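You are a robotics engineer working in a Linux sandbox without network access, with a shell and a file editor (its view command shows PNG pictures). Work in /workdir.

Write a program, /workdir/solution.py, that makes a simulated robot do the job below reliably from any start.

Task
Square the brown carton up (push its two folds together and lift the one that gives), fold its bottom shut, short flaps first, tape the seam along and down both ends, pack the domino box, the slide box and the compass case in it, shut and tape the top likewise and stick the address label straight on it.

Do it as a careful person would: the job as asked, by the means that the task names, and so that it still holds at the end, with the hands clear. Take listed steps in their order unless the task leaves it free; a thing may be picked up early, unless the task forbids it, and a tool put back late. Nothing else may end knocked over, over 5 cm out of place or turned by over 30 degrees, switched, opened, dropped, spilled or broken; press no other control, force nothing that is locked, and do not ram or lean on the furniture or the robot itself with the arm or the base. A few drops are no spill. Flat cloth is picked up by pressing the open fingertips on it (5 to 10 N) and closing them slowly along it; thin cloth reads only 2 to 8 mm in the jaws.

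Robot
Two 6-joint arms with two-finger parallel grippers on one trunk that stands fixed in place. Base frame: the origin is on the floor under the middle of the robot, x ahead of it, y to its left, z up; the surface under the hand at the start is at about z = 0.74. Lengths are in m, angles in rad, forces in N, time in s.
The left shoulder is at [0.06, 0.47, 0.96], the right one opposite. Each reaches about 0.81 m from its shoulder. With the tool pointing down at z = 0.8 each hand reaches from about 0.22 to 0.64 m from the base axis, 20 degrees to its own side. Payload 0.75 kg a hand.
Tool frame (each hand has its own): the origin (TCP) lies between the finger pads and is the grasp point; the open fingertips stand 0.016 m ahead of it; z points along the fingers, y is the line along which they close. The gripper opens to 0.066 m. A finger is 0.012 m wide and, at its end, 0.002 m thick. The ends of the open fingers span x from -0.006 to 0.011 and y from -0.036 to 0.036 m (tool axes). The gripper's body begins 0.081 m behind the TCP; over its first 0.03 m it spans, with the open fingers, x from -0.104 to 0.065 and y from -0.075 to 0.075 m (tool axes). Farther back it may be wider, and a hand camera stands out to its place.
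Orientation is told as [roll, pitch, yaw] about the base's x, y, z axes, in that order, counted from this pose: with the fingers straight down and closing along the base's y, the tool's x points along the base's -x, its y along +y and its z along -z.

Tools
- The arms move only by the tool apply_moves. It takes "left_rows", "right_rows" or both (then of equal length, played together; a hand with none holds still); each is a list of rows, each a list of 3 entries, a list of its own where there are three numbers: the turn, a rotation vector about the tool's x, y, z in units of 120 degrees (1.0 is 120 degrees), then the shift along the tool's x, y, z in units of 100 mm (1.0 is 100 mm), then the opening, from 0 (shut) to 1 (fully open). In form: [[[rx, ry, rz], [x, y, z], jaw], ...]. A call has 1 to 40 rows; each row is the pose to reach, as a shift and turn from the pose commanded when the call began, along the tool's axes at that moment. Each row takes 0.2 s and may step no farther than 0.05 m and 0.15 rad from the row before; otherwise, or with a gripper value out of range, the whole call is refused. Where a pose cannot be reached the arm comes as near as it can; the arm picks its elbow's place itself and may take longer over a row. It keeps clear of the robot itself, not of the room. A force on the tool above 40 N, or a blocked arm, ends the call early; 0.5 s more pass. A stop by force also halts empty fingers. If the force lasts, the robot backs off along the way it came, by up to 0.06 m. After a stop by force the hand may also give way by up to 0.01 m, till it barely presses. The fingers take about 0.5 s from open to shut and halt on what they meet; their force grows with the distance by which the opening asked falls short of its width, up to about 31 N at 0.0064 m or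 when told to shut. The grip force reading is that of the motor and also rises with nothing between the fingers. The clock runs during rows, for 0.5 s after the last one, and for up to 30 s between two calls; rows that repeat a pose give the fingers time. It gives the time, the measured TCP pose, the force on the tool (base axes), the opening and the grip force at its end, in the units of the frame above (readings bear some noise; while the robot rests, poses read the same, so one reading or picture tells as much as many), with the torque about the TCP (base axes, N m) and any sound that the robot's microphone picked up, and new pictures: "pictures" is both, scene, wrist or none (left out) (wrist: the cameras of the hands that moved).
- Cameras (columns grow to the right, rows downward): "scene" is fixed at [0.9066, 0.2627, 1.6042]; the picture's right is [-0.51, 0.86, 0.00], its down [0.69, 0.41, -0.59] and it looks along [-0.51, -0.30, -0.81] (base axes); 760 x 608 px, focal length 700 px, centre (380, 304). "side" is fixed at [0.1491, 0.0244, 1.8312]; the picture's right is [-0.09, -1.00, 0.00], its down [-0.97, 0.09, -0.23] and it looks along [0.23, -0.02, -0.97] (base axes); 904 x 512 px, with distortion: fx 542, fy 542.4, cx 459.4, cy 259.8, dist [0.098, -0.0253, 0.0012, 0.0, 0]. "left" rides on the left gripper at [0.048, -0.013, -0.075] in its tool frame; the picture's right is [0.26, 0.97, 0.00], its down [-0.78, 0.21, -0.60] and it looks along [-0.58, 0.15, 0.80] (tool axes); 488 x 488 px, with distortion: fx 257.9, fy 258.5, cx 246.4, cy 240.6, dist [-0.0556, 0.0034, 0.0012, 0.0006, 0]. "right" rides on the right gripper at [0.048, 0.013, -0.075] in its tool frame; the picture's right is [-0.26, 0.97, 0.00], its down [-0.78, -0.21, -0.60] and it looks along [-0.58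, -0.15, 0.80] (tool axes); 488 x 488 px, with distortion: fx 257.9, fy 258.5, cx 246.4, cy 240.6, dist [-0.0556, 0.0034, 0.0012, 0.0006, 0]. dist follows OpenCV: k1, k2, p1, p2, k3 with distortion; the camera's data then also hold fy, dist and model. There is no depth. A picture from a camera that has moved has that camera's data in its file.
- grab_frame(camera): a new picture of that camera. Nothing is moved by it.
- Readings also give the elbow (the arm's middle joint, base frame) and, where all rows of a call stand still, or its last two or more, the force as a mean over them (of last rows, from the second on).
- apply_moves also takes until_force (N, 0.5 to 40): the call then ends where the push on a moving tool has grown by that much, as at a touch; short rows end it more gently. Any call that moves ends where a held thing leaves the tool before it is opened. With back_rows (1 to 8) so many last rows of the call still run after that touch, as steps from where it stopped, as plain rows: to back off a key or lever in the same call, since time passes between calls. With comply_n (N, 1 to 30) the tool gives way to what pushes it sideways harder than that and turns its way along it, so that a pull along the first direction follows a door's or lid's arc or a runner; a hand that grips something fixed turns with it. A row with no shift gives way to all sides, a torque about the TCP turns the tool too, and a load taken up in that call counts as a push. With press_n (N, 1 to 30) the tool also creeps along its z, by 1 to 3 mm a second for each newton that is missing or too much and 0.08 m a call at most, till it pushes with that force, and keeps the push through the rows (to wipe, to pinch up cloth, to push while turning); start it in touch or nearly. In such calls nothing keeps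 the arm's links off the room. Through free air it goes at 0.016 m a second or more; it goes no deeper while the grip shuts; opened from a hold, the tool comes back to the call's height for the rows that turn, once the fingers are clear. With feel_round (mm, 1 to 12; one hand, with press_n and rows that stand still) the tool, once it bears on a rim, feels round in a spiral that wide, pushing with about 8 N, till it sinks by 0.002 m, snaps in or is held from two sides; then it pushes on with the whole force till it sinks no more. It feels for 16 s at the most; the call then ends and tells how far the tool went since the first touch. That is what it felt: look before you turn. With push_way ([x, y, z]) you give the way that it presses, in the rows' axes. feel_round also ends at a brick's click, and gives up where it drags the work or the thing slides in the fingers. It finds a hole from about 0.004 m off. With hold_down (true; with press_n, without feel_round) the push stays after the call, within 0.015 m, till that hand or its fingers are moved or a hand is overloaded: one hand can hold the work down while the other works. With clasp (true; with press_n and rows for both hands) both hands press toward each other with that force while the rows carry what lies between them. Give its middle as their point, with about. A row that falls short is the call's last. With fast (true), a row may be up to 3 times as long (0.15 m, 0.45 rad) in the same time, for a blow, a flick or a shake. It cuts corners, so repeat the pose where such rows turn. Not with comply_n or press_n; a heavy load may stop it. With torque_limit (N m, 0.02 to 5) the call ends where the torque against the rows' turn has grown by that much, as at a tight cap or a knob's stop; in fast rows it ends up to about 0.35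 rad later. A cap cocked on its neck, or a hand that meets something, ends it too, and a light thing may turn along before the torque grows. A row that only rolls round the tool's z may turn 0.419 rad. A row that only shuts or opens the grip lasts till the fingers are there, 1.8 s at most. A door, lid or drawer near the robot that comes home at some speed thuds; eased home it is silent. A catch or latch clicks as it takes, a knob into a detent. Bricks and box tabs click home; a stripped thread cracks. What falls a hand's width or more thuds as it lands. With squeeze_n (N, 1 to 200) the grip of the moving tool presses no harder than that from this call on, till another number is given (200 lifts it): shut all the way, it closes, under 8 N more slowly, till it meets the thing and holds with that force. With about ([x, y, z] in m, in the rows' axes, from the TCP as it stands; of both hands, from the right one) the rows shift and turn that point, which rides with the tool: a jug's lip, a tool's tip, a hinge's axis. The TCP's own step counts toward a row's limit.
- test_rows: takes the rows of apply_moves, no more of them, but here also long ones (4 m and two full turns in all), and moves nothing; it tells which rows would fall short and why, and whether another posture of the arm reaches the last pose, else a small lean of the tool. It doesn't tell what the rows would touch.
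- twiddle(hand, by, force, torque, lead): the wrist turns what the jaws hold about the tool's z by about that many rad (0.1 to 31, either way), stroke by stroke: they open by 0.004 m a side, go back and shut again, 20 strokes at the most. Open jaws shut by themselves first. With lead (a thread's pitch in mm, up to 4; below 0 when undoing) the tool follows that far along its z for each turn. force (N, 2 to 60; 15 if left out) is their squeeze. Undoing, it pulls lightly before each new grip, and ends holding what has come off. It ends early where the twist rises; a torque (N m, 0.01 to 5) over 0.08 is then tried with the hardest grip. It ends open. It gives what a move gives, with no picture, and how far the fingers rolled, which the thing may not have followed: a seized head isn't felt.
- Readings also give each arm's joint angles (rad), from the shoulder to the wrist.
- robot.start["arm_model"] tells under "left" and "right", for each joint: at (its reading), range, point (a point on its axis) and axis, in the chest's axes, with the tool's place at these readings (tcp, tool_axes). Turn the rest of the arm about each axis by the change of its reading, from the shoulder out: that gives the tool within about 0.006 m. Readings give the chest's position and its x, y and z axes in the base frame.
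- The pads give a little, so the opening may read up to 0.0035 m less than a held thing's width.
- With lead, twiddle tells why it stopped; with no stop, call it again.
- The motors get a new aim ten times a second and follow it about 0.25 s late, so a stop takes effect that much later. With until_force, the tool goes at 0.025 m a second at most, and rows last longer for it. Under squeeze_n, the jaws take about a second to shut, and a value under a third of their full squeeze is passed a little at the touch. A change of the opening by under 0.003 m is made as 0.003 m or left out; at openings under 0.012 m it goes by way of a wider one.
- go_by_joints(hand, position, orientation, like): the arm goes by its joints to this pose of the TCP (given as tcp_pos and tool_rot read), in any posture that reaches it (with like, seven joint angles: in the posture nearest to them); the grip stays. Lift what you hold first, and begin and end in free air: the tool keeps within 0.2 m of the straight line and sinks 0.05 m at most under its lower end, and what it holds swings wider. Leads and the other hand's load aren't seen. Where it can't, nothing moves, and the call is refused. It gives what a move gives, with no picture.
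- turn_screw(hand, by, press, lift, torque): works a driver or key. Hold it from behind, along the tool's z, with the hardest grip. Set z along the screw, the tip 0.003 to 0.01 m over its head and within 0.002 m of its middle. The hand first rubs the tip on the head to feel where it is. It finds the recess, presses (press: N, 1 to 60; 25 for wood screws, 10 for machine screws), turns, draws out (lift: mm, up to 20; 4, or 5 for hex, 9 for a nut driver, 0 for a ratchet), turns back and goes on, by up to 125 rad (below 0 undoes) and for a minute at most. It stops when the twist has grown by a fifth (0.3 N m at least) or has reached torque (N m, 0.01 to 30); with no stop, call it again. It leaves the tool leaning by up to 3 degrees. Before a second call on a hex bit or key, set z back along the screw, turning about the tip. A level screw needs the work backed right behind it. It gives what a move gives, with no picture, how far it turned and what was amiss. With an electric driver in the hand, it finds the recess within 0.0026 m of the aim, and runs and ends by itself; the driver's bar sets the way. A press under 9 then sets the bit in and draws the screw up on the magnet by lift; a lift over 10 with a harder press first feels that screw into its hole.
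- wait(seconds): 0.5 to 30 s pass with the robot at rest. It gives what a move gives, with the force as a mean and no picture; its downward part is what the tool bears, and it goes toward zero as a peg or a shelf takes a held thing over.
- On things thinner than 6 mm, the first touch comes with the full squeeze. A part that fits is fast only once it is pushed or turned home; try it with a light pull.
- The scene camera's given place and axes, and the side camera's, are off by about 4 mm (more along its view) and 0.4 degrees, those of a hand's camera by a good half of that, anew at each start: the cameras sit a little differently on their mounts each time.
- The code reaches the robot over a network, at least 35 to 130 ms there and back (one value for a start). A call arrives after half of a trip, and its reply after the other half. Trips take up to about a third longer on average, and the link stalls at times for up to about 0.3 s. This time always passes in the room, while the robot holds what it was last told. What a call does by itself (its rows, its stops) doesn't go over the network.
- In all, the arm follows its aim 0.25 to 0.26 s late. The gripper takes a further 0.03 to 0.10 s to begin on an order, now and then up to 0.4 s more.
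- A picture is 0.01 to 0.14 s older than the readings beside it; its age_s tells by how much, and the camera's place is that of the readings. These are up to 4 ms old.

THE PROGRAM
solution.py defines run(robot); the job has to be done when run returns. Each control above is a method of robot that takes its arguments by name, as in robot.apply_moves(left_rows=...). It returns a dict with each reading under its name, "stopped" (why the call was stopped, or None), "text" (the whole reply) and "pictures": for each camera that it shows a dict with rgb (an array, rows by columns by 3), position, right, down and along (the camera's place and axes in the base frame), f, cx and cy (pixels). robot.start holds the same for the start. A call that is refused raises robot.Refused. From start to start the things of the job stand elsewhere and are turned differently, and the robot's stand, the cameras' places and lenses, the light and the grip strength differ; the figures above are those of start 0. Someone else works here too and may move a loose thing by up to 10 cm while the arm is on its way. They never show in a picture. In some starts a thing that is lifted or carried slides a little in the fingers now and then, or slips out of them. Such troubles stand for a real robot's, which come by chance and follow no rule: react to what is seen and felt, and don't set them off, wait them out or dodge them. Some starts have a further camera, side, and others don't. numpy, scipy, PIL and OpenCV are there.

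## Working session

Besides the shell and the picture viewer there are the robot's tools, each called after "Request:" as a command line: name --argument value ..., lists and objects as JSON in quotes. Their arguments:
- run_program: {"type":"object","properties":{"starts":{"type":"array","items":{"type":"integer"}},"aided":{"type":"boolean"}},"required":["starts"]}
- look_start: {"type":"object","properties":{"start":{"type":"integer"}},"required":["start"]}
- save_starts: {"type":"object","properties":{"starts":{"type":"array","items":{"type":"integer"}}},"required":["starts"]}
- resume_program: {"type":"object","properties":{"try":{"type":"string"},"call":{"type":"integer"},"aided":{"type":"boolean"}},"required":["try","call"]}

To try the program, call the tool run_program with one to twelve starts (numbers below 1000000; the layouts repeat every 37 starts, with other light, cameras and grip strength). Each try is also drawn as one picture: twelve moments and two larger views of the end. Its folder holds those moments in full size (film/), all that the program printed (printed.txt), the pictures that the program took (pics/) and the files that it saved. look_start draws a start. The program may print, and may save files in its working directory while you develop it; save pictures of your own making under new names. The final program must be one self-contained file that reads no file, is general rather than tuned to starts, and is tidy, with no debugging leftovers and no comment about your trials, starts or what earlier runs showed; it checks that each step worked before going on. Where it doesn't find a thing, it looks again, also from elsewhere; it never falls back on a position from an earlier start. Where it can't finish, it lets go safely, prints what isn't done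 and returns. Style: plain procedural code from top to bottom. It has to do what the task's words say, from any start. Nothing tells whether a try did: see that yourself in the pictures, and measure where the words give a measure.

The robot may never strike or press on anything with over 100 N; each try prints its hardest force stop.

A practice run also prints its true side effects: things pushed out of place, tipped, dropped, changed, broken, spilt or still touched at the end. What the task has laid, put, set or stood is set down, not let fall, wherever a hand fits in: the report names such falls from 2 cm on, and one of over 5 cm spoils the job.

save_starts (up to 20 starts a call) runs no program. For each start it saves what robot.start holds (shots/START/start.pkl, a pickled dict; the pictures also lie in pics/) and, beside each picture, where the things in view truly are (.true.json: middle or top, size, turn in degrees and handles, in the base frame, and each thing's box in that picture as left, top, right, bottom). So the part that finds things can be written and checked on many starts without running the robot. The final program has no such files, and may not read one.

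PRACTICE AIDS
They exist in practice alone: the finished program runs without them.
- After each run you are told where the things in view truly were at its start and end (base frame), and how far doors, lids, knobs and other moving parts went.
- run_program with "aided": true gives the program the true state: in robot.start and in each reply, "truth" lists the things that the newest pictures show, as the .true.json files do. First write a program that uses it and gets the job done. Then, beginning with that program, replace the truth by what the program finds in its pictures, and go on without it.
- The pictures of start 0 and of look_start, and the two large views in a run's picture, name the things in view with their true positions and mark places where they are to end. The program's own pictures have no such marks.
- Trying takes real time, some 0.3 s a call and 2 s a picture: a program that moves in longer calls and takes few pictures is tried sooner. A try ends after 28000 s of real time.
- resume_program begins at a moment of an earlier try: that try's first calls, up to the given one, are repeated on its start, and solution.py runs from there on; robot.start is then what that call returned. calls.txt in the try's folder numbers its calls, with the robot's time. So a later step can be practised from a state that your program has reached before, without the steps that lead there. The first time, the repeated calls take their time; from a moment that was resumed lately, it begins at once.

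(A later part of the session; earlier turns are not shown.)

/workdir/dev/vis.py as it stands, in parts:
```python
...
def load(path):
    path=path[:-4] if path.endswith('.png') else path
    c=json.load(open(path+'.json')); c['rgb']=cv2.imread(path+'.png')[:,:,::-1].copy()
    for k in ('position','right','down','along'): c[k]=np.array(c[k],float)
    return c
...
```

```bash
cd /workdir/dev; cat p2_see.py
```

```text
# ----------------------------------------------------------------- cameras

FIXED_PRIOR = np.r_[[0.005] * 3, np.radians([0.4] * 3)]
TABLE_COLOUR, CARD_COLOUR = np.array([119, 100, 84]), np.array([188, 150, 104])


def view(name, picture):
    """A picture with what is needed to place its camera."""
    axes = np.column_stack([picture['right'], picture['down'], picture['along']])
    u, _, vt = np.linalg.svd(axes)
    v = {'name': name, 'rgb': np.asarray(picture['rgb'], np.float32) * S['gain'].get(name, 1), 'told': pose(picture['position'], u @ vt),
         'f': np.array([picture['f'], picture.get('fy', picture['f'])]),
         'c': np.array([picture['cx'], picture['cy']]), 'dist': np.array(picture.get('dist', np.zeros(5)), float),
         'q': {hand: joints(hand) for hand in HANDS}, 'width': {hand: width(hand) for hand in HANDS}}
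    if name in HANDS:
        v['told'] = inv(read_pose(name, LINK['last'])) @ v['told']
    v['T'] = camera_pose(v, S['cal'][name])
    return v


def camera_pose(v, cal):
    if v['name'] in HANDS:
        return fk(v['name'], v['q'][v['name']], cal) @ v['told'] @ small(cal[12:])
    return v['told'] @ small(cal)


def look(*names):
    return [view(name, call('grab_frame', camera=name)['pictures'][name]) for name in names]


def fixed_cameras():
    return [name for name in ('side', 'scene') if name in S['cal']]


def project(v, points, T=None):
    T = v['T'] if T is None else T
    p = (np.asarray(points, float) - T[:3, 3]) @ T[:3, :3]
    z = np.maximum(p[..., 2], 1e-4)
    x, y = p[..., 0] / z, p[..., 1] / z
    k1, k2, p1, p2, k3 = v['dist']
    r = np.minimum(x * x + y * y, 3.0)
    g = 1 + r * (k1 + r * (k2 + r * k3))
    return np.stack([x * g + 2 * p1 * x * y + p2 * (r + 2 * x * x),
                     y * g + p1 * (r + 2 * y * y) + 2 * p2 * x * y], -1) * v['f'] + v['c']


def inside(v, pixels, border=0):
    rows, cols = v['rgb'].shape[:2]
    return np.all((pixels >= border) & (pixels <= [cols - 1 - border, rows - 1 - border]), -1)


def rays(v, pixels):
    K = np.array([[v['f'][0], 0, v['c'][0]], [0, v['f'][1], v['c'][1]], [0, 0, 1]])
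    xy = cv2.undistortPoints(np.asarray(pixels, float).reshape(-1, 1, 2), K, v['dist'])[:, 0]
    return np.c_[xy, np.ones(len(xy))] @ v['T'][:3, :3].T


def on_level(v, pixels, z):
    d = rays(v, pixels)
    return v['T'][:3, 3] + d * ((z - v['T'][2, 3]) / d[:, 2:])


def sample(image, pixels):
    """Image values at fractional pixels."""
    flat = pixels.reshape(-1, 2)[:, ::-1].T
    if image.ndim == 2:
        return map_coordinates(image, flat, order=1, mode='nearest').reshape(pixels.shape[:-1])
    return np.stack([sample(image[..., k], pixels) for k in range(image.shape[2])], -1)


def hsv(rgb):
    rgb = np.asarray(rgb, np.float32)
    out = cv2.cvtColor(rgb.reshape(-1, 1, 3) / 255, cv2.COLOR_RGB2HSV).reshape(rgb.shape)
    return out[..., 0], out[..., 1], out[..., 2]


def balance(views, points, colour, rank=50):
    """Set a camera's colour balance so that these points, at that rank of yellowness, have the given colour."""
    seen = []
    for v in views:
        pixels = project(v, points)
        seen.append(sample(v['rgb'], pixels[inside(v, pixels, 2) & ~behind_arms(v, points, 0.015)]))
    seen = np.vstack(seen) + 1
    seen = seen[(seen[:, 0] > 1.03 * seen[:, 1]) & (seen[:, 1] > seen[:, 2])]
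    if len(seen) < 20:
        return
    seen = seen[np.argsort(seen[:, 1] / seen[:, 2])][len(seen) * (rank - 20) // 100:len(seen) * (rank + 20) // 100]
    gain = (colour / (np.median(seen / seen[:, 1:2], 0) * np.median(seen[:, 1]))).astype(np.float32)
    S['gain'][views[0]['name']] = S['gain'].get(views[0]['name'], 1) * gain
    for v in views:
        v['rgb'] = v['rgb'] * gain
        v.pop('soft', None)


def is_card(rgb):
    r, g, b = np.moveaxis(np.log(rgb + 1), -1, 0)
    return (r - g > 0.11) & (r - g < 0.36) & (g - b > 0.26) & (g - b < 0.62) & (g > 3.8)


def is_robot(rgb):
    _, s, v = hsv(rgb)
    return (v < 0.17) | ((s < 0.14) & (v < 0.5))


def arm_balls(hand, q, opening):
    """An arm and its hand as balls: centres and radii. The fingers' balls come first."""
    F = chain(hand, q)
    parts = [[x, side * (opening / 2 + y), z, r] for side in (-1, 1) for x, y, z, r in (
        (0.002, 0.002, 0.011, 0.006), (0.002, 0.005, 0, 0.010), (0.002, 0.008, -0.014, 0.014),
        (0.002, 0.012, -0.031, 0.019), (-0.012, 0.016, -0.052, 0.017), (0.014, 0.016, -0.052, 0.017),
        (0, 0.016, -0.07, 0.02))]
    parts += [[x, y, -0.089, 0.018] for x in (-0.017, 0.017) for y in (-0.062, -0.035, 0, 0.035, 0.062)]
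    parts += [[0.054, 0.013 * SIGN[hand], -0.081, 0.013], [-0.084, 0, -0.117, 0.029], [-0.045, 0, -0.12, 0.018],
              [0, 0, -0.12, 0.032], [0, 0, -0.155, 0.036], [0, 0, -0.195, 0.04]]
    parts = np.array(parts)
    fore = apply(F[2], [[0, 0, z] for z in np.arange(0, 0.28, 0.034)])
    upper = apply(F[1], [[0, 0, z] for z in np.arange(0, 0.31, 0.05)])
    return np.vstack([apply(F[5], parts[:, :3]), fore, upper]), np.r_[parts[:, 3], [0.038] * 9, [0.045] * 7]


def behind_arms(v, points, slack=0.004):
    """Which points the arms hide from a camera."""
    eye = v['T'][:3, 3]
    d = points - eye
    far = np.linalg.norm(d, axis=1)
    hidden = np.zeros(len(points), bool)
    for hand in HANDS:
        centres, radii = arm_balls(hand, v['q'][hand], v['width'][hand])
        if hand == v['name']:
            centres, radii = centres[:14], radii[:14] - slack
        along = (d / far[:, None]) @ (centres - eye).T
        off = np.sum((centres - eye) ** 2, 1) - along ** 2
        hidden |= np.any((along > 0) & (along < far[:, None]) & (off < (radii + slack) ** 2), 1)
    return hidden


def hits(eye, points, poses, halves):
    """For the ray to each point and each block: at what share of the way it enters (inf if never)."""
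    R = poses[:, :3, :3]
    o = np.einsum('bi,bij->bj', eye - poses[:, :3, 3], R)
    d = np.einsum('ni,bij->nbj', points - eye, R) + 1e-12
    a, b = (-halves - o) / d, (halves - o) / d
    enter, leave = np.minimum(a, b).max(2), np.maximum(a, b).min(2)
    return np.where((enter < leave) & (enter > 0), enter, np.inf)


def block_corners(poses, halves):
    signs = np.array([[i, j, k] for i in (-1, 1) for j in (-1, 1) for k in (-1, 1)])
    return np.array([apply(T, signs * half) for T, half in zip(poses, halves)])


def level_map(v, image, centre, reach, z, cell):
    """An image resampled on a level plane; zero where the camera doesn't see it."""
    ticks = np.arange(-round(reach / cell), round(reach / cell) + 1) * cell
    points = np.stack(np.broadcast_arrays(centre[0] + ticks[None], centre[1] + ticks[:, None], z), -1)
    pixels = project(v, points).astype(np.float32)
    return cv2.remap(image.astype(np.float32), pixels[..., 0], pixels[..., 1], cv2.INTER_LINEAR)


def colour_votes(v, colour):
    """Per pixel: 1 for the colour, -1 for another, 0 where the robot is."""
    rgb = cv2.GaussianBlur(v['rgb'], (0, 0), 1.0)
    votes = np.where(colour(rgb), 1.0, -1.0)
    arms = np.zeros(votes.shape, np.uint8)
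    for hand in HANDS:
        centres, radii = arm_balls(hand, v['q'][hand], v['width'][hand])
        depths = (centres - v['T'][:3, 3]) @ v['T'][:3, 2]
        for pixel, radius, depth in zip(project(v, centres), radii, depths):
            if depth > 0.02 and np.abs(pixel).max() < 3000:
                cv2.circle(arms, tuple(pixel.astype(int).tolist()), int((radius + 0.012) / depth * v['f'][0]), 1, -1)
    _, s, value = hsv(rgb)
    votes[(arms > 0) & (votes < 0) & ((s < 0.22) | (value < 0.3))] = 0
    return votes


def search(views, votes, solids, centre, reach, yaws, cell=0.004):
    """Best place on the table for a shape (convex solids about its foot): x, y, yaw, match."""
    z = TABLE + np.mean([solid[:, 2].mean() for solid in solids])
    half = int(1.5 * max(np.abs(solid).max() for solid in solids) / cell) + 10
    maps = [level_map(v, vote, centre, reach + half * cell, z, cell) for v, vote in zip(views, votes)]
    best = (0, 0, 0, -np.inf)
    for yaw in yaws:
        score, total = 0, 0
        for v, seen in zip(views, maps):
            eye, mask = v['T'][:3, 3], np.zeros((2 * half + 1,) * 2, np.uint8)
            for solid in solids:
                d = apply(planar(*centre[:2], yaw), solid) - eye
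                flat = (eye + d * (z - eye[2]) / d[:, 2:])[:, :2] - centre[:2]
                hull = cv2.convexHull(np.round((flat / cell + half) * 8).astype(np.int32))
                cv2.fillConvexPoly(mask, hull, 1, shift=3)
            halo = cv2.dilate(mask, np.ones((9, 9), np.uint8)) - mask
            template = mask / mask.sum() - 0.6 * halo / halo.sum()
            score = score + cv2.matchTemplate(seen, template.astype(np.float32), cv2.TM_CCORR)
            total += 1.6
        row, col = np.unravel_index(np.argmax(score), score.shape)
        if score[row, col] / total > best[3]:
            middle = (len(score) - 1) / 2
            best = (centre[0] + (col - middle) * cell, centre[1] + (row - middle) * cell, yaw, score[row, col] / total)
    return best


def find_edges(v, points, outward, along, colour, window):
    """Near each projected edge point, the step out of the colour: pixel, normal, found, could be seen."""
    if 'soft' not in v:
        v['soft'] = cv2.GaussianBlur(v['rgb'].astype(np.float32), (0, 0), 0.8)
    pixels = project(v, points)
    t = project(v, points + 1e-3 * along) - pixels
    n = t[:, ::-1] * [1, -1] / (np.linalg.norm(t, axis=1)[:, None] + 1e-9)
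    n *= np.where(np.sum(n * (project(v, points + 1e-3 * outward) - pixels), 1) < 0, -1, 1)[:, None]
    offsets = np.arange(-2 * window - 6, 2 * window + 7) / 2
    line = pixels[:, None] + offsets[:, None] * n[:, None]
    profile = sample(v['soft'], line)
    own, robot, shown = colour(profile), is_robot(profile), inside(v, line, 1)
    a, b = profile[:, 4:-8], profile[:, 8:-4]
    step = np.linalg.norm(a - b, axis=2) / (np.linalg.norm(a + b, axis=2) / 2 + 60)
    valid = own[:, :-12] & shown[:, :-12] & shown[:, 12:] & ~(robot[:, 12:] & (window > 5))
    score = step * valid * np.where(own[:, 12:], 0.7, 1) * np.exp(-0.5 * (offsets[6:-6] / window) ** 2)
    k = np.clip(score.argmax(1), 1, score.shape[1] - 2)
    low, top, high = (step[np.arange(len(k)), k + i] for i in (-1, 0, 1))
    found = (score[np.arange(len(k)), k] > 0.035) & (top >= 0.97 * low) & (top >= 0.97 * high)
    fine = np.clip((high - low) / (2 * np.maximum(2 * top - low - high, 1e-6)), -1, 1)
    middle = len(offsets) // 2
    return pixels + (offsets[6:-6][k] + fine / 2)[:, None] * n, n, found, shown[:, middle] & ~robot[:, middle - 6]


def refine(views, model, outline, x, sigma, windows, cameras=None):
    """Fit the numbers x of a model to edges. Gives x, its spread and each view's share of edges found.

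    model(x) gives the poses of its bodies, outline(poses, view, window) the edge points to look for.
    """
    x, start, free = np.array(x, float), np.array(x, float), np.flatnonzero(sigma)
    sigma = np.asarray(sigma, float)[free]
    cameras = cameras or (lambda _: [v['T'] for v in views])
    for window in windows:
        poses, matches = model(x), []
        for v, T in zip(views, cameras(x)):
            v['T'] = T
            body, local, outward, along, colour = outline(poses, v, window)
            points, outward, along = (np.einsum('nij,nj->ni', poses[body, :3, :3], a) for a in (local, outward, along))
            pixels, n, found, shown = find_edges(v, points + poses[body, :3, 3], outward, along, colour, window)
            matches.append((body[found], np.c_[local, np.ones(len(local))][found], pixels[found], n[found], shown.sum()))

        def misses(x):
            poses = model(x)
            return [np.sum((project(v, np.einsum('nij,nj->ni', poses[body, :3], local), T) - pixels) * n, 1)
                    for v, T, (body, local, pixels, n, _) in zip(views, cameras(x), matches)]

        r = np.concatenate(misses(x))
        J = np.column_stack([(np.concatenate(misses(x + 1e-5 * np.eye(len(x))[j])) - r) / 1e-5 for j in free]) * sigma
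        now, change = (x - start)[free] / sigma, np.zeros(len(free))
        for scale in np.geomspace(window, max(0.7, window / 6), 8):
            w = 0.5 / (1 + ((r + J @ change) / scale) ** 2) ** 2 / max(1.0, scale)
            H = J.T @ (w[:, None] * J) + np.eye(len(free))
            change = -np.linalg.solve(H, J.T @ (w * r) + now)
        x[free] += change * sigma
    spread = np.zeros(len(x))
    spread[free] = np.sqrt(np.diag(np.linalg.inv(H))) * sigma
    counts = np.array([[np.sum(np.abs(r) < 1.5), match[4]] for r, match in zip(misses(x), matches)])
    for v, T in zip(views, cameras(x)):
        v['T'] = T
    return x, spread, counts


def face_edges(poses, halves, v, faces, spacing):
    """Points along the rims of faces (block, axis, side) that the camera sees, and whether a block lies beyond."""
    body, local, outward, along = [], [], [], []
    for b, axis, side in faces:
        for k in range(3):
            if k != axis:
                m = 3 - k - axis
                count = max(2, int(2 * halves[b, m] / spacing))
                for s in (-1, 1):
                    p = np.zeros((count, 3))
                    p[:, axis], p[:, k] = side * halves[b, axis], s * halves[b, k]
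                    p[:, m] = np.linspace(-1, 1, count) * (halves[b, m] - 0.005)
                    body += [b] * count
                    local.append(p)
                    outward += [s * np.eye(3)[k]] * count
                    along += [np.eye(3)[m]] * count
    body, local, outward, along = np.array(body), np.vstack(local), np.array(outward), np.array(along)
    eye = v['T'][:3, 3]
    points, inner, outer = (np.einsum('nij,nj->ni', poses[body, :3, :3], local + d * outward) + poses[body, :3, 3]
                            for d in (0, -0.003, 0.007))
    keep = inside(v, project(v, points), 2) & ((points - eye) @ v['T'][:3, 2] > 0.02) & ~behind_arms(v, points)
    keep &= (hits(eye, inner, poses, halves).min(1) > 0.995) & (hits(eye, points, poses, halves * 0.98).min(1) > 0.98)
    beyond = hits(eye, outer, poses, halves)
    return body[keep], local[keep], outward[keep], along[keep], beyond[keep]


# -------------------------------------------------------------- the carton

LENGTH, BREADTH, HEIGHT, CARD, FLAP = 0.2205, 0.150, 0.096, 0.0035, 0.0755
# The carton's x runs along its long walls, its z toward its bottom. The walls are front (-y), right,
# back and left. Its shape is the angle of its corners, then the inward angles of the four bottom
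# flaps and the four top flaps.
FLAT = np.r_[np.radians(2), np.zeros(8)]
ON_FRONT = np.column_stack([X, Z, -Y])
PLATES = np.array([[LENGTH / 2, HEIGHT / 2, CARD / 2], [BREADTH / 2, HEIGHT / 2 - CARD, CARD / 2]] * 2
                  + [[LENGTH / 2 - 0.003, FLAP / 2, CARD / 2], [BREADTH / 2 - 0.003, FLAP / 2, CARD / 2]] * 4)


def plates(T, shape):
    """Poses of the four walls and eight flaps; each has its z outward and its y toward the bottom."""
    slant = np.array([np.cos(shape[0]), np.sin(shape[0]), 0])
    runs = [X, slant, -X, -slant]
    middles = [-slant * BREADTH / 2, X * LENGTH / 2, slant * BREADTH / 2, -X * LENGTH / 2]
    out = []
    for run, middle in zip(runs, middles):
        normal = np.array([run[1], -run[0], 0])
        out.append(T @ pose(middle + normal * CARD / 2, np.column_stack([run, Z, normal])))
    for k, angle in enumerate(shape[1:]):
        end = 1 if k < 4 else -1
        hinge = pose([0, end * PLATES[k % 4, 1], 0], turn([-end * angle, 0, 0]))
        out.append(out[k % 4] @ hinge @ pose([0, end * FLAP / 2, 0]))
    return np.array(out)


def carton_outline(poses, v, window):
    """Edges of the carton to look for: at first only its outline, later also the clear edges within."""
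    eye = v['T'][:3, 3]
    facing = np.einsum('bi,bi->b', eye - poses[:, :3, 3], poses[:, :3, 2])
    facing /= np.linalg.norm(eye - poses[:, :3, 3], axis=1)
    faces = [(b, 2, np.sign(f)) for b, f in enumerate(facing) if abs(f) > 0.12]
    body, local, outward, along, beyond = face_edges(poses, PLATES, v, faces, 0.012)
    keep = np.isinf(beyond.min(1))
    if window <= 5:
        other = poses[beyond.argmin(1), :3, 2]
        hinged = np.where(body < 4, outward[:, 0] == 0, outward[:, 1] * np.where(body < 8, 1, -1) < 0)
        creased = np.abs(np.sum(other * poses[body, :3, 2], 1)) < 0.8
        keep |= creased | ((body >= 4) & ~hinged)
    return body[keep], local[keep], outward[keep], along[keep], is_card


def lying(x, y, yaw, corner):
    """The carton's pose when it lies on its front wall, with its middle over x, y."""
    return planar(x, y, yaw, TABLE + CARD + BREADTH / 2 * np.sin(corner)) @ pose(R=ON_FRONT)


def find_flat_carton(views):
    """x, y and yaw of the flat carton, with its short top panel toward the robot's left."""
    solids = block_corners(plates(lying(0, 0, 0, FLAT[0]), FLAT), PLATES) - TABLE * Z
    for v in views:
        balance([v], lattice((0.25, 0.65), (-0.5, 0.45), TABLE, 40), TABLE_COLOUR, 30)
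    votes = [colour_votes(v, is_card) for v in views]
    x, y, yaw, _ = search(views, votes, solids, np.array([0.42, 0.0]), 0.26, np.radians(np.arange(-170, -10, 5)), 0.006)
    return search(views, votes, solids, np.array([x, y]), 0.02, yaw + np.radians(np.arange(-4, 5)))


def calibrate(groups, places, windows):
    """Fit arms and cameras to groups of pictures, each of the flat carton at one place."""
    names = list(S['cal'])
    priors = [ARM_PRIOR if name in HANDS else FIXED_PRIOR for name in names]
    cuts = np.cumsum([len(prior) for prior in priors])
    views = [v for group in groups for v in group]
    for k, group in enumerate(groups):
        for v in group:
            v['group'] = k

    def model(x):
        return np.vstack([plates(lying(*place, FLAT[0]), FLAT) for place in x[cuts[-1]:].reshape(-1, 3)])

    def outline(poses, v, window):
        body, *rest = carton_outline(poses[12 * v['group']:12 * v['group'] + 12], v, window)
        return body + 12 * v['group'], *rest

    def cameras(x):
        cal = dict(zip(names, np.split(x, cuts)))
        return [camera_pose(v, cal[v['name']]) for v in views]

    start = np.r_[np.zeros(cuts[-1]), np.ravel(places)]
    x, spread, counts = refine(views, model, outline, start, np.r_[np.concatenate(priors), [0.02, 0.02, 0.05] * len(groups)],
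                               windows, cameras)
    S['cal'] = dict(zip(names, np.split(x, cuts)))
    return x[cuts[-1]:].reshape(-1, 3), spread, counts
```

```bash
cd /workdir/dev; cat p3_plan.py p4_start.py dev_rt.py; for f in x2.py x4.py build.py dry.py sim.py go.sh lg.sh pm.sh mont.py off.py; do echo "#### $f"; cat $f; done
```

```text
# ---------------------------------------------------------------- planning

FURNITURE = [(pose([0.7, 0, TABLE - 0.1]), np.array([0.6, 1.2, 0.1])),
             (pose([0, 0, 0.73]), np.array([0.175, 0.7, 0.1]))]


def obstacles(skip=()):
    """Poses and half sizes of the blocks that the arms keep off."""
    blocks = [] if 'table' in skip else list(FURNITURE)
    for name, (poses, halves) in S['things'].items():
        if name not in skip:
            blocks += zip(poses, halves)
    return np.array([T for T, _ in blocks]), np.array([half for _, half in blocks])


def distances(centres, radii, blocks):
    poses, halves = blocks
    d = np.abs(np.einsum('nbi,bij->nbj', centres[:, None] - poses[:, :3, 3], poses[:, :3, :3])) - halves
    return np.linalg.norm(np.maximum(d, 0), axis=2) + np.minimum(d.max(2), 0) - radii[:, None]


def loaded_balls(hand, q, jaw=None):
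    centres, radii = arm_balls(hand, q, 0.066 * (S['jaw'][hand] if jaw is None else jaw))
    if hand in S['load']:
        load = S['load'][hand]
        return np.vstack([centres, apply(fk(hand, q), load[:, :3])]), np.r_[radii, load[:, 3]]
    return centres, radii


def clearance(hand, q, blocks, jaw=None, other=None, first=0):
    """Least distance of an arm, from its ball number `first` on, to the blocks and the other arm's balls."""
    centres, radii = loaded_balls(hand, q, jaw)
    least = distances(centres[first:], radii[first:], blocks).min()
    if other is not None:
        least = min(least, np.min(cdist(centres, other[0]) - radii[:, None] - other[1]) - 0.005)
    return least


def other_arm(hand):
    other = HANDS[hand == 'left']
    return loaded_balls(other, S['aim'][other])


def travel(hand, goal, jaw=None, room=0.02, skip=()):
    """Bring an arm to a posture on a way that is clear of everything known."""
    start, blocks, other = S['aim'][hand], obstacles(skip), other_arm(hand)
    wide = max(S['jaw'][hand], jaw or 0)
    nodes = [start, goal]
    ends = [clearance(hand, q, blocks, wide, other) for q in nodes]
    for q in (start, goal):
        T = fk(hand, q)
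        for way in (Z, -T[:3, 2], unit(Z - X), unit(Z - SIGN[hand] * Y)):
            nodes += [nearest(hand, shifted(T, d * way), q) for d in (0.04, 0.09, 0.16)]
    rng = np.random.default_rng(0)
    for t in rng.random(40):
        nodes.append(np.r_[rng.uniform([-0.2, -0.7, 0.7], [1.1, 0.3, 1.9]), (start + t * (goal - start))[3:]])
    nodes = np.array(nodes[:2] + [q for q in nodes[2:] if q is not None and clearance(hand, q, blocks, wide, other) > room])

    def free(a, b):
        count = int(np.max(np.abs(b - a) * [40, 40, 35, 15, 18, 10])) + 2
        for t in np.linspace(0, 1, count + 1)[1:-1]:
            q = a + t * (b - a)
            need = min(room, *(end - 0.002 + 0.05 * np.abs(q - node).max() for end, node in zip(ends, nodes)))
            if clearance(hand, q, blocks, wide, other) < need:
                return False
        return True

    cost, checked = cdist(*[nodes * [2, 2, 2, 1, 1, 0.5]] * 2) + 0.1, set()
    while True:
        lengths, before = dijkstra(cost, indices=0, return_predecessors=True)
        if np.isinf(lengths[1]):
            raise Failed('no clear way for the %s arm' % hand)
        way = [1]
        while way[0] != 0:
            way.insert(0, before[way[0]])
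        for leg in zip(way, way[1:]):
            if leg not in checked and not free(*nodes[list(leg)]):
                cost[leg] = 0
                break
            checked.add(leg)
        else:
            break
    if not swing({hand: list(nodes[way[1:]])}, None if jaw is None else {hand: jaw}):
        raise Failed('the %s arm was stopped on its way' % hand)
    if np.abs(joints(hand) - goal).max() > 0.3:
        log('POSTURE', joints(hand), goal)  # DEV
        resync(hand, goal)


def reach(hand, T, jaw=None, **options):
    """Travel to a tool pose, in the posture nearest to the present one."""
    q = nearest(hand, T, S['aim'][hand])
    if q is None:
        raise Failed('the %s arm does not reach' % hand)
    travel(hand, q, jaw, **options)


def park(*hands):
    for hand in hands or HANDS:
        travel(hand, np.array([0.15, -0.35, 1.65, 0, 1.6, 0.15]), None if hand in S['load'] else 1)


def camera_on(hand, eye, target, up):
    """Tool pose that lets the hand's camera look from eye at target, seen above the fingers."""
    camera = pose(eye, frame(np.asarray(target) - eye, -np.asarray(up, float)) @ rot(X, -14))
    return camera @ inv(S['mount'][hand])


def settle(within=0.0015, tries=3, **goals):
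    """Correct the commands until the hands truly are at these poses."""
    for _ in range(tries):
        errors = {hand: T[:3, 3] - tool(hand)[:3, 3] for hand, T in goals.items()}
        fixes = {hand: shifted(aimed(hand), np.clip(e, -0.01, 0.01)) for hand, e in errors.items() if np.abs(e).max() > within}
        if not fixes:
            break
        move(**fixes)


# -------------------------------------------------------------- getting ready

def begin(robot):
    LINK.update(robot=robot, last=robot.start)
    for name, picture in robot.start['pictures'].items():
        S['cal'][name] = np.zeros(18 if name in HANDS else 6)
    for hand in HANDS:
        S['mount'][hand] = view(hand, robot.start['pictures'][hand])['told']
        S['jaw'][hand] = 1.0
        resync(hand)
    S['things']['board'] = ([pose([0.74, 0, 0.84], rot(Y, 30))], [np.array([0.07, 0.4, 0.2])])
    S['things']['unknown'] = ([pose([0.5, 0, TABLE])], [np.array([0.3, 0.7, 0.08])])


def survey_postures(hand, target, count):
    """Postures that show the target to the hand's camera and differ as much as can be."""
    rng, blocks, other, found = np.random.default_rng(1), obstacles(), other_arm(hand), []
    while len(found) < 150:
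        eye = target + rng.uniform([-0.2, -0.22, 0.17], [0.12, 0.22, 0.36])
        T = camera_on(hand, eye, target + rng.uniform(-0.05, 0.05, 3) * [1, 1, 0], rng.normal(size=3))
        found += [q for q in postures(hand, T) if margin(q) > 0.2 and q[4] > 0.35 and abs(q[3]) < 1.7
                  and clearance(hand, q, blocks, 1, other) > 0.025]
    found = np.array(found)
    spaced = found / found.std(0)
    chosen = [0]
    while len(chosen) < count:
        chosen.append(cdist(spaced, spaced[chosen]).min(1).argmax())
    return sorted(found[chosen], key=lambda q: q[5] + q[3])


def learn_arms():
    """Find the flat carton and calibrate both arms and all cameras on it."""
    park()
    fixed = look(*fixed_cameras())
    place = find_flat_carton(fixed)
    views = list(fixed)
    face = apply(planar(*place[:3]), lattice((-0.14, 0.14), (-0.08, 0.08), 0.008))
    for v in fixed:
        balance([v], face, CARD_COLOUR)
    for hand in HANDS:
        own = []
        for q in survey_postures(hand, np.r_[place[:2], TABLE], 11):
            travel(hand, q)
            own += look(hand)
        park(hand)
        balance(own, face, CARD_COLOUR)
        views += own
    places, spread, counts = calibrate([views], [place[:3]], [40, 30, 20, 10, 5, 3, 3])
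    log(place, places, counts.T, *[np.r_[np.degrees(S['cal'][h][:6]), S['cal'][h][6:9] * 1000] for h in HANDS], sep='\n')  # DEV
    S['flat'] = places[0]
    return views

# ---- DEV runtime
import pickle, base64, time, traceback
np.set_printoptions(precision=4, suppress=True, linewidth=220)
def log(*a, **k):
    with open('log.txt', 'a') as f: print(*a, file=f, **k)
def after_call(name, r):
    S['n'] = S.get('n', 0) + 1
    if r.get('truth') is not None: LINK['truth'] = {t['name']: t for t in r['truth']}
    if name == 'grab_frame': return
    s = '#%d t=%.0f' % (S['n'], r['time_s'])
    for h in HANDS:
        if h in S['aim'] and LINK.get('was' + h) is not S['aim'][h]:
            LINK['was' + h] = S['aim'][h]
            M, C = tool(h), aimed(h)
            LINK.setdefault('raw', []).append((h, joints(h), S['cmd'][h], r[h + '_wrist_force'], r[h + '_ft_torque'], S['aim'][h]))
            s += ' | %s %s e%s r%s F%s w%.1f' % (h[0], np.round(M[:3, 3], 3), np.round((M[:3, 3] - C[:3, 3]) * 1000).astype(int), np.round(np.degrees(rotvec(M[:3, :3] @ C[:3, :3].T)), 1), np.round(r[h + '_wrist_force']).astype(int), r[h + '_width'] * 1000)
    if r['stopped']: s += ' STOP ' + str(r['stopped'])[:110]
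    extra = [l for l in r['text'].split('\n') if not l.startswith(('stops so far', 'stopped in', 'left_', 'right_', 'chest', 'time_s', 'left joints', 'right joints'))]
    if not LINK.get('quiet') or r['stopped'] or extra: log(' '.join(s.split()), *extra)
def mark(name):
    log('== MARK', name, S.get('n', 0))
    S['last'] = {k: v for k, v in LINK['last'].items() if k not in ('pictures', 'truth')}
    pickle.dump(S, open('mark_%s.pkl' % name, 'wb'))
def show(*names):
    T = LINK.get('truth', {})
    now = lambda n: '%.0f' % T['brown carton ' + n]['now'] if 'brown carton ' + n in T else '?'
    for n, t in T.items():
        if any(k in n for k in names) and 'now' not in t and 'centre' in t and n != 'brown carton': log('     T', n, t['centre'], 'yaw', t['yaw'], 'tilt', t['tilt'], t['foot_top_z'])
    if 'carton' in names and T:
        t = T.get('brown carton')
        log('     C', *([t['centre'], 'yaw', t['yaw'], 'tilt', t['tilt']] if t else []), 'corner', now('left wall'), now('right wall'), *[e + ' ' + ','.join(now('%s %s flap' % (w, e)) for w in ('front', 'right', 'back', 'left')) for e in ('bottom', 'top')])
def peek(*names, cam='side'):
    v = look(cam); show('carton', *names); return v[0]
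def keep(name, x):
    LINK['kept'] = LINK.get('kept', 0) + 1
    pickle.dump(x, open('keep_%03d_%s.pkl' % (S.get('n', 0), name), 'wb'))
#### x2.py
def experiment(robot):
    F=planar(*S['flat']); del S['things']['unknown']; u=F[:3,0]
    half=(LENGTH+BREADTH)/2
    def P(side,x,z,deg,y=0.033):
        R=frame(-Z*np.cos(np.radians(deg))-side*u*np.sin(np.radians(deg)),-u)
        return pose(apply(F,[x,0,z])-R@[0.002,-y,0.016],R)
    Lp=lambda x,z,d: P(-1,x,z,d,0.002)
    Rp=lambda x,z,d: P(1,x,z,d)
    def tips(): log('    tips',[np.round(apply(inv(F)@tool(h),[0.002,y,0.016])*1000,1) for h,y in zip(HANDS,(-0.002,-0.033))])
    reach('left',Lp(-half-0.008,0.1,24),0); reach('right',Rp(half+0.008,0.1,9),1)
    move(Lp(-half-0.008,0.02,24),Rp(half+0.008,0.025,9),step=0.02)
    move(Lp(-half-0.008,0.003,24),Rp(half+0.008,0.007,9),step=0.006); settle(0.0007,left=Lp(-half-0.008,0.003,24),right=Rp(half+0.008,0.007,9))
    for f,z in ((3,0),(14,0),(14,0.012)):
        move(Lp(-half,0.003,24),Rp(half,0.007+z,9),step=0.004,rows=5,forces={'left':f*u,'right':-f*u}); tips(); peek()
    def arc(t):
        s=0.1*np.clip((t-20)/50,0,1); a=np.radians(t); x=-half+s
        return Lp(x-0.0035*np.sin(a),0.003,max(24,t-48)),Rp(x+LENGTH+0.15*np.cos(a)+0.0035*np.sin(a),0.002+0.15*np.sin(a)-0.008*min(1,t/60),9+9*min(1,t/60))
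    for a,b,f in ((7,15,8),(15,40,3),(40,65,2),(65,90,1)):
        w=[arc(t) for t in np.linspace(a,b,5)[1:]]
        move([x[0] for x in w],[x[1] for x in w],step=0.008,forces={'left':f*u,'right':-f*u}); tips(); peek()
    look('left','right','scene'); move(jaws={'left':0}); mark('up')
    move(right=shifted(aimed('right'),0.06*u+0.01*Z),step=0.006,forces={'left':0*u,'right':0*u}); peek()
    call('wait',seconds=10); peek()
#### x4.py
def experiment(robot):
    F=planar(*S['flat']); u=F[:3,0]; half=(LENGTH+BREADTH)/2
    T0=aimed('right')
    def at(t):
        a=np.radians([90,t]); return shifted(T0,0.15*(np.diff(np.cos(a))*u+np.diff(np.sin(a))*Z))
    last=90
    for t,f in ((110,12),(131,5),(110,3),(92,0)):
        move(right=[at(x) for x in np.linspace(last,t,5)[1:]],step=0.008,forces={'right':-f*Z-1*u}); last=t; peek(cam='right' if t>120 else 'side')
    look('right')
    move(right=shifted(aimed('right'),0.015*u+0.03*Z),step=0.01,forces={'right':0*Z}); peek(); call('wait',seconds=15); peek(); park('right'); peek(); look('scene'); move(jaws={'left':1}); mark('square')
#### build.py
"""build.py EXP [RUN MARK]: solution.py from the parts, an experiment and a saved state"""
import sys, glob, base64, pickle, zlib
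d='/workdir/dev/'
src=''.join(open(f).read() for f in sorted(glob.glob(d+'p[0-9]*.py')))+open(d+'dev_rt.py').read()+'\n\n'+open(d+sys.argv[1]).read()
blob=None
if len(sys.argv)>2:
    run=glob.glob('/workdir/runs/%s_*'%sys.argv[2])[0] if '_' not in sys.argv[2] else '/workdir/runs/'+sys.argv[2]
    raw=open(run+'/mark_%s.pkl'%sys.argv[3],'rb').read(); blob=base64.b64encode(zlib.compress(raw)).decode()
    print('resume',run.split('/')[-1],'call',pickle.loads(raw)['n'])
src+='''

RESUME = %r
def run(robot):
    import zlib
    try:
        if RESUME:
            S.update(pickle.loads(zlib.decompress(base64.b64decode(RESUME)))); LINK.update(robot=robot, last=robot.start)
            for h in HANDS: S['force'].setdefault(h, np.zeros(3))
            if 'left_tcp_pos' not in robot.start: LINK['last'] = S['last']
        else: begin(robot)
        experiment(robot)
    except Exception:
        log(traceback.format_exc()); print(traceback.format_exc()[-600:])
    pickle.dump(LINK.get('raw'), open('raw.pkl', 'wb'))
''' % blob
compile(src,'s','exec'); open('/workdir/solution.py','w').write(src)
#### dry.py
"""dry.py EXP RUN MARK"""
import sys
exec(open('/workdir/dev/sim.py').read())
exec(compile(open('/workdir/dev/'+sys.argv[1]).read(),sys.argv[1],'exec'))
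VERBOSE=len(sys.argv)>4
r=fake_at(sys.argv[2],sys.argv[3])
for h in HANDS: S['force'].setdefault(h,np.zeros(3))
try: experiment(r); print('dry ok, t=%.0f'%r.t)
except Exception: print(traceback.format_exc()[-500:])
#### sim.py
"""dry run: a kinematic stand-in for the robot"""
exec(open('/workdir/dev/off.py').read())
class Fake:
    def __init__(s, start):
        s.start=start; s.t=0; s.q={h:np.delete(start[h+'_joint angles'],2) for h in HANDS}; s.cmd={h:read_pose(h,start) for h in HANDS}; s.jaw={h:1 for h in HANDS}
    def reply(s):
        r={'time_s':s.t,'stopped':None,'text':'','pictures':s.start['pictures']}
        for h in HANDS:
            q=s.q[h]+sag(h,s.q[h]); T=fk(h,q,NOMINAL)
            r.update({h+'_joint angles':np.insert(q,2,0),h+'_tcp_pos':T[:3,3],h+'_tool_rot':Rotation.from_matrix(T[:3,:3]@DOWN).as_euler('xyz'),h+'_width':0.066*s.jaw[h],h+'_wrist_force':np.zeros(3),h+'_mean force':np.zeros(3),h+'_gripper_force':0,h+'_ft_torque':np.zeros(3)})
        return r
    def go_by_joints(s,hand,position,orientation,like):
        T=pose(position,Rotation.from_euler('xyz',orientation).as_matrix()@DOWN); s.cmd[hand]=T; s.q[hand]=nearest(hand,T,np.delete(like,2),NOMINAL); s.t+=0.7; return s.reply()
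    def apply_moves(s,**k):
        for h in HANDS:
            if h+'_rows' in k:
                B=P=s.cmd[h]
                for r,p,j in k[h+'_rows']:
                    T=B@pose(np.array(p)/10,turn(np.array(r)*np.radians(120))); d,a=gap(P,T); P=T
                    assert d<=0.05 and a<=0.15,(d,a)
                    q=nearest(h,T,s.q[h],NOMINAL)
                    if q is None: print('unreachable row',h)
                    else: s.q[h]=q
                    s.jaw[h]=j
                s.cmd[h]=P; n=len(k[h+'_rows'])
        s.t+=0.2*n+0.5; return s.reply()
    def wait(s,seconds): s.t+=seconds; return s.reply()
    def grab_frame(s,camera): return {'pictures':s.start['pictures']}
def fake(st): return Fake(pickle.load(open(f'/workdir/shots/{st}/start.pkl','rb')))
def fake_at(run,name):
    S.update(pickle.load(open(glob.glob(f'/workdir/runs/{run}*/mark_{name}.pkl')[0],'rb')))
    st=pickle.load(open('/workdir/shots/0/start.pkl','rb')); st.update(S['last']); r=Fake(st); r.cmd=dict(S['cmd']); r.jaw=dict(S['jaw']); LINK.update(robot=r,last=st); return r
#### go.sh
#!/bin/bash
cd /workdir/dev; python3 dry.py "$@"; python3 build.py $1 $2 $3
#### lg.sh
#!/bin/bash
# lg.sh [n lines] : log of the newest run
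d=$(ls -d /workdir/runs/* | tail -1); cut -c1-${2:-200} $d/log.txt | tail -${1:-60}
#### pm.sh
#!/bin/bash
# pm.sh COLS WIDTH SED-RANGE [crop] [pattern]: montage of the newest run's pictures
d=$(ls -d /workdir/runs/* | tail -1); rm -f /workdir/tmp/v.jpg
python3 /workdir/dev/mont.py $1 $2 $4 $(ls $d/pics/*$5*.png | sed -n "$3")
#### mont.py
import sys, cv2, numpy as np, os
def mont(files, out, cols=3, w=620, crop=None):
    ims=[]
    for f in files:
        im=cv2.imread(f)
        if crop: im=im[crop[1]:crop[3],crop[0]:crop[2]]
        s=w/im.shape[1]
        im=cv2.resize(im,None,fx=s,fy=s,interpolation=cv2.INTER_CUBIC if s>1 else cv2.INTER_AREA)[:, :w]
        if im.shape[1]<w: im=cv2.copyMakeBorder(im,0,0,0,w-im.shape[1],0)
        cv2.putText(im,os.path.basename(f)[:-4],(5,18),0,0.6,(0,255,0),2); ims.append(im)
    rows=[]
    for i in range(0,len(ims),cols):
        r=ims[i:i+cols]; H=max(x.shape[0] for x in r)
        r=[cv2.copyMakeBorder(x,0,H-x.shape[0],0,0,0) for x in r]+[np.zeros((H,w,3),np.uint8)]*(cols-len(r))
        rows.append(np.hstack(r))
    cv2.imwrite(out,np.vstack(rows),[cv2.IMWRITE_JPEG_QUALITY,90])
if __name__=='__main__':
    a=sys.argv[1:]; crop=None
    if a[2].startswith('c='): crop=list(map(int,a.pop(2)[2:].split(',')))
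    mont(a[2:],'/workdir/tmp/v.jpg',int(a[0]),int(a[1]),crop)
#### off.py
"""offline loader of the solution parts"""
import glob, os, pickle, json, sys
os.chdir('/workdir/dev')
for _f in sorted(glob.glob('/workdir/dev/p[0-9]*.py')) + ['/workdir/dev/dev_rt.py']:
    exec(compile(open(_f).read(), _f, 'exec'))
def log(*a, **k):
    if VERBOSE: print(*a, **k)
VERBOSE = True
def keep(*a): pass
def mark(*a): pass
def things(s):
    T = {}
    for c in ['scene', 'side', 'left', 'right']:
        f = f'/workdir/shots/{s}/pics/000_{c}.true.json'
        if os.path.exists(f):
            for t in json.load(open(f))['things']: T[t['name']] = t
    return T
def start_views(s):
    st = pickle.load(open(f'/workdir/shots/{s}/start.pkl', 'rb')); LINK['last'] = st
    S['cal'] = {n: np.zeros(18 if n in HANDS else 6) for n in st['pictures']}
    S['gain'] = {}
    return {n: view(n, p) for n, p in st['pictures'].items()}
def starts(): return sorted(int(x) for x in os.listdir('/workdir/shots'))
def grid(ims, cols, out='/workdir/tmp/a.png', w=None):
    if w: ims = [cv2.resize(i, (w, int(i.shape[0] * w / i.shape[1])), interpolation=cv2.INTER_AREA if w < i.shape[1] else cv2.INTER_CUBIC) for i in ims]
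    ims = [np.clip(i,0,255) for i in ims]
    ims = [i if i.ndim == 3 else np.dstack([i] * 3) for i in ims]
    W = max(i.shape[1] for i in ims); rows = []
    for k in range(0, len(ims), cols):
        r = ims[k:k + cols]; H = max(i.shape[0] for i in r)
        r = [cv2.copyMakeBorder(i.astype(np.uint8), 0, H - i.shape[0], 0, W - i.shape[1], 0) for i in r] + [np.zeros((H, W, 3), np.uint8)] * (cols - len(r))
        rows.append(np.hstack(r))
    cv2.imwrite(out, np.vstack(rows)[:, :, ::-1])
def draw(v, poses, outline=None, window=3):
    im = np.clip(v['rgb'],0,255).astype(np.uint8)
    body, local, outward, along, colour = (outline or carton_outline)(poses, v, window)
    P = np.einsum('nij,nj->ni', poses[body, :3, :3], local) + poses[body, :3, 3]
    O, A = (np.einsum('nij,nj->ni', poses[body, :3, :3], a) for a in (outward, along))
    if len(P):
        px, n, found, shown = find_edges(v, P, O, A, colour, window); uv = project(v, P)
        good = found & (np.linalg.norm(px - uv, axis=1) < 1.5)
        for p, g in zip(uv, good): cv2.circle(im, tuple(np.round(p * 8).astype(int).tolist()), 10, (0, 255, 0) if g else (255, 0, 255), -1, cv2.LINE_AA, 3)
    return im
```

View /workdir/start0/pics/000_scene.png

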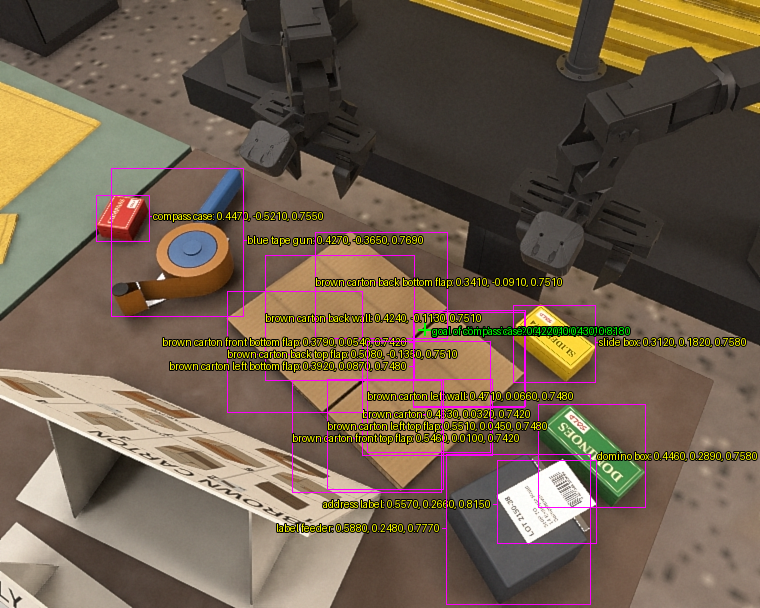

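```bash
cd /workdir; python3 -c "
import json
d=json.load(open('shots/9/pics/000_side.true.json'))
for k,v in d.items():
    if k!='things': print(k,v)
for t in d['things']: print(t)
" | cut -c1-420; ls runs/018*; ls runs/018*/pics runs/018*/film; cat runs/018*/printed.txt | head
```

```text
time_s 0.0
{'name': 'brown carton', 'centre': [0.45, 0.067, 0.742], 'size': [0.22, 0.096, 0.004], 'yaw': -90.0, 'tilt': 0, 'foot_top_z': [0.74, 0.743]}
{'name': 'domino box', 'centre': [0.402, 0.382, 0.758], 'size': [0.125, 0.052, 0.036], 'yaw': 126.0, 'tilt': 0, 'foot_top_z': [0.74, 0.776], 'box': [260, 207, 331, 267]}
{'name': 'brown carton inside', 'top': [0.408, 0.067, 0.818], 'size': [0.208, 0.138], 'yaw': -90.0}
{'name': 'slide box', 'centre': [0.284, 0.271, 0.758], 'size': [0.1, 0.055, 0.036], 'yaw': -89.0, 'tilt': 0, 'foot_top_z': [0.74, 0.776], 'box': [325, 278, 379, 310]}
{'name': 'compass case', 'centre': [0.492, -0.448, 0.755], 'size': [0.07, 0.056, 0.03], 'yaw': -164.0, 'tilt': 0, 'foot_top_z': [0.74, 0.77], 'box': [683, 158, 729, 202]}
{'name': 'address label', 'centre': [0.526, 0.308, 0.815], 'size': [0.062, 0.095, 0.0], 'yaw': -90.0, 'tilt': 0, 'foot_top_z': [0.814, 0.816], 'box': [311, 144, 344, 192]}
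{'name': 'brown carton back bottom flap', 'centre': [0.364, -0.082, 0.751], 'handles': [[0.334, -0.118, 0.751]], 'moves': 'turns', 'axis': [0.0, -1.0, 0.0], 'pivot': [0.402, -0.082, 0.751], 'now': 0.0, 'shut_open': [90.0, 0.0], 'box': [474, 231, 583, 270]}
{'name': 'label feeder', 'centre': [0.561, 0.307, 0.777], 'size': [0.12, 0.118, 0.075], 'yaw': -90.0, 'tilt': 0, 'foot_top_z': [0.74, 0.815], 'box': [296, 121, 364, 187]}
{'name': 'brown carton back wall', 'centre': [0.45, -0.082, 0.751], 'moves': 'turns', 'axis': [-1.0, 0.0, 0.0], 'pivot': [0.45, -0.192, 0.749], 'now': 178.0, 'shut_open': [90.0, 0.0], 'box': [470, 183, 553, 233]}
{'name': 'brown carton front bottom flap', 'centre': [0.364, 0.067, 0.742], 'handles': [[0.334, 0.103, 0.742]], 'moves': 'turns', 'axis': [0.0, 1.0, 0.0], 'pivot': [0.402, 0.067, 0.742], 'now': 0.0, 'shut_open': [90.0, 0.0], 'box': [402, 233, 508, 273]}
{'name': 'brown carton back top flap', 'centre': [0.536, -0.082, 0.751], 'handles': [[0.566, -0.082, 0.751]], 'moves': 'turns', 'axis': [0.0, 1.0, 0.0], 'pivot': [0.498, -0.082, 0.751], 'now': 0.0, 'shut_open': [90.0, 0.0], 'box': [471, 148, 576, 187]}
{'name': 'brown carton left bottom flap', 'centre': [0.368, 0.103, 0.748], 'handles': [[0.338, 0.079, 0.749]], 'moves': 'turns', 'axis': [0.0, -1.0, 0.03], 'pivot': [0.406, 0.103, 0.748], 'now': 0.0, 'shut_open': [90.0, 0.0], 'box': [401, 230, 472, 270]}
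{'name': 'blue tape gun', 'centre': [0.454, -0.304, 0.769], 'size': [0.307, 0.125, 0.058], 'yaw': 10.0, 'tilt': 0, 'foot_top_z': [0.74, 0.798], 'handles': [[0.365, -0.337, 0.769]], 'box': [597, 117, 663, 231]}
{'name': 'brown carton left wall', 'centre': [0.45, 0.103, 0.748], 'moves': 'turns', 'axis': [-1.0, 0.0, 0.0], 'pivot': [0.45, 0.028, 0.749], 'now': 2.0, 'shut_open': [90.0, 0.0], 'box': [397, 188, 473, 234]}
{'name': 'brown carton front top flap', 'centre': [0.536, 0.067, 0.742], 'handles': [[0.566, 0.067, 0.742]], 'moves': 'turns', 'axis': [0.0, -1.0, 0.0], 'pivot': [0.498, 0.067, 0.742], 'now': 0.0, 'shut_open': [90.0, 0.0], 'box': [399, 153, 472, 188]}
{'name': 'brown carton left top flap', 'centre': [0.532, 0.103, 0.748], 'handles': [[0.562, 0.103, 0.748]], 'moves': 'turns', 'axis': [0.0, 1.0, -0.03], 'pivot': [0.494, 0.103, 0.748], 'now': 0.0, 'shut_open': [90.0, 0.0], 'box': [399, 153, 469, 191]}
calls.txt
film
film.png
log.txt
mark_square.pkl
pics
printed.txt
raw.pkl
solution.py
runs/018_start9/film:
00_119s.png
01_119s.png
02_127s.png
03_127s.png
04_134s.png
05_134s.png
06_153s.png
07_153s.png
08_157s.png
09_157s.png
10_158s.png
11_158s.png

runs/018_start9/pics:
106_side.json
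106_side.png
108_side.json
108_side.png
110_right.json
110_right.png
113_side.json
113_side.png
115_side.json
115_side.png
116_right.json
116_right.png
118_side.json
118_side.png
121_side.json
121_side.png
123_side.json
123_side.png
124_scene.json
124_scene.png
```

```bash
cd /workdir/dev; cat t7.py; cat t6.py; ./pm.sh 2 700 '$!d' ; ls /workdir/runs
```

```text
exec(open('/workdir/dev/off.py').read())
S['cal']={h:NOMINAL for h in HANDS}
def grip_pose(lean,flip,x=-0.062):
    a=np.radians(lean); R=frame([np.sin(a),0,-np.cos(a)],[0,-1 if flip else 1,0]); return pose([x,-0.017,0],R)
ROLLER=np.array([0.141,-0.05,0])
def gun_at(p,t,lean):
    # t travel direction, lean forward from upright
    a=np.radians(lean); x=-Z*np.cos(a)-t*np.sin(a); z=np.cross(x,-t*np.cos(a)+Z*np.sin(a)); R=np.column_stack([x,np.cross(z,x),z]); return pose(p-R@ROLLER,R)
for lean in (45,):
  for flip in (0,1):
    G=grip_pose(lean,flip)
    print('lean',lean,'flip',flip)
    for g in ((0.454,-0.304,10),(0.4,-0.14,-8),(0.51,-0.2,29),(0.427,-0.365,11)):
        print('  pick',[np.round(np.degrees(q)).astype(int).tolist() for q in postures('right',planar(g[0],g[1],np.radians(g[2]),0.769)@G) if margin(q)>0.05])
    for c,yaw in (((0.4,-0.05),180),((0.4,-0.1),180),((0.38,-0.05),160),((0.38,-0.1),200)):
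        t=rot(Z,yaw)@X; c=np.r_[c,0.912]; print(' ',c,yaw)
        for s,z,l in ((-0.125,-0.04,-5),(-0.125,0.012,0),(0,0.012,30),(0.125,0.012,60),(0.125,-0.04,60)):
            print('     ',[np.round(np.degrees(q)).astype(int).tolist() for q in postures('right',gun_at(c+s*t+z*Z,t,l)@G) if margin(q)>0.0])
exec(open('/workdir/dev/off.py').read())
S['cal']={h:NOMINAL for h in HANDS}
A=[];B=[]
lines=[l for l in open('/workdir/runs/012_start9/log.txt') if '|' in l]
flags=[('STOP' in l) for l in lines for _ in range(l.count('|'))]
raw=pickle.load(open('/workdir/runs/012_start9/raw.pkl','rb')); print(len(flags),len(raw))
for (h,qm,C,F,tq,aim),st in zip(raw,flags):
    if st: continue
    qc=nearest(h,C,qm)
    Fr=chain(h,qm); p=Fr[5][:3,3]
    ax=[Fr[j][:3,1] if j in (1,2,4) else SIGN[h]*Fr[j][:3,2] for j in range(6)]
    tau=[a@(np.cross(p-T[:3,3],F)+tq) for a,T in zip(ax,Fr)]
    A.append(qm-qc-sag(h,qm)); B.append(tau)
    if abs(F[2])>8: print(h,np.round(F),A[-1]*1000,np.round(tau,2))
A=np.array(A);B=np.array(B)
for j in range(6):
    k=np.polyfit(A[:,j],B[:,j],1); print(j,k,np.std(B[:,j]-np.polyval(k,A[:,j])),A[:,j].std(),B[:,j].std())
004_start0
005_start0
006_start9
007_start9
008_start27
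008_start9
009_start9
010_start9
011_start9
012_start9
013_start9
014_start9
015_start9
016_start9
017_start9
018_start9Traceback (most recent call last):
  File "/workdir/dev/mont.py", line 19, in <module>
    if a[2].startswith('c='): crop=list(map(int,a.pop(2)[2:].split(',')))
       ~^^^
IndexError: list index out of range
```

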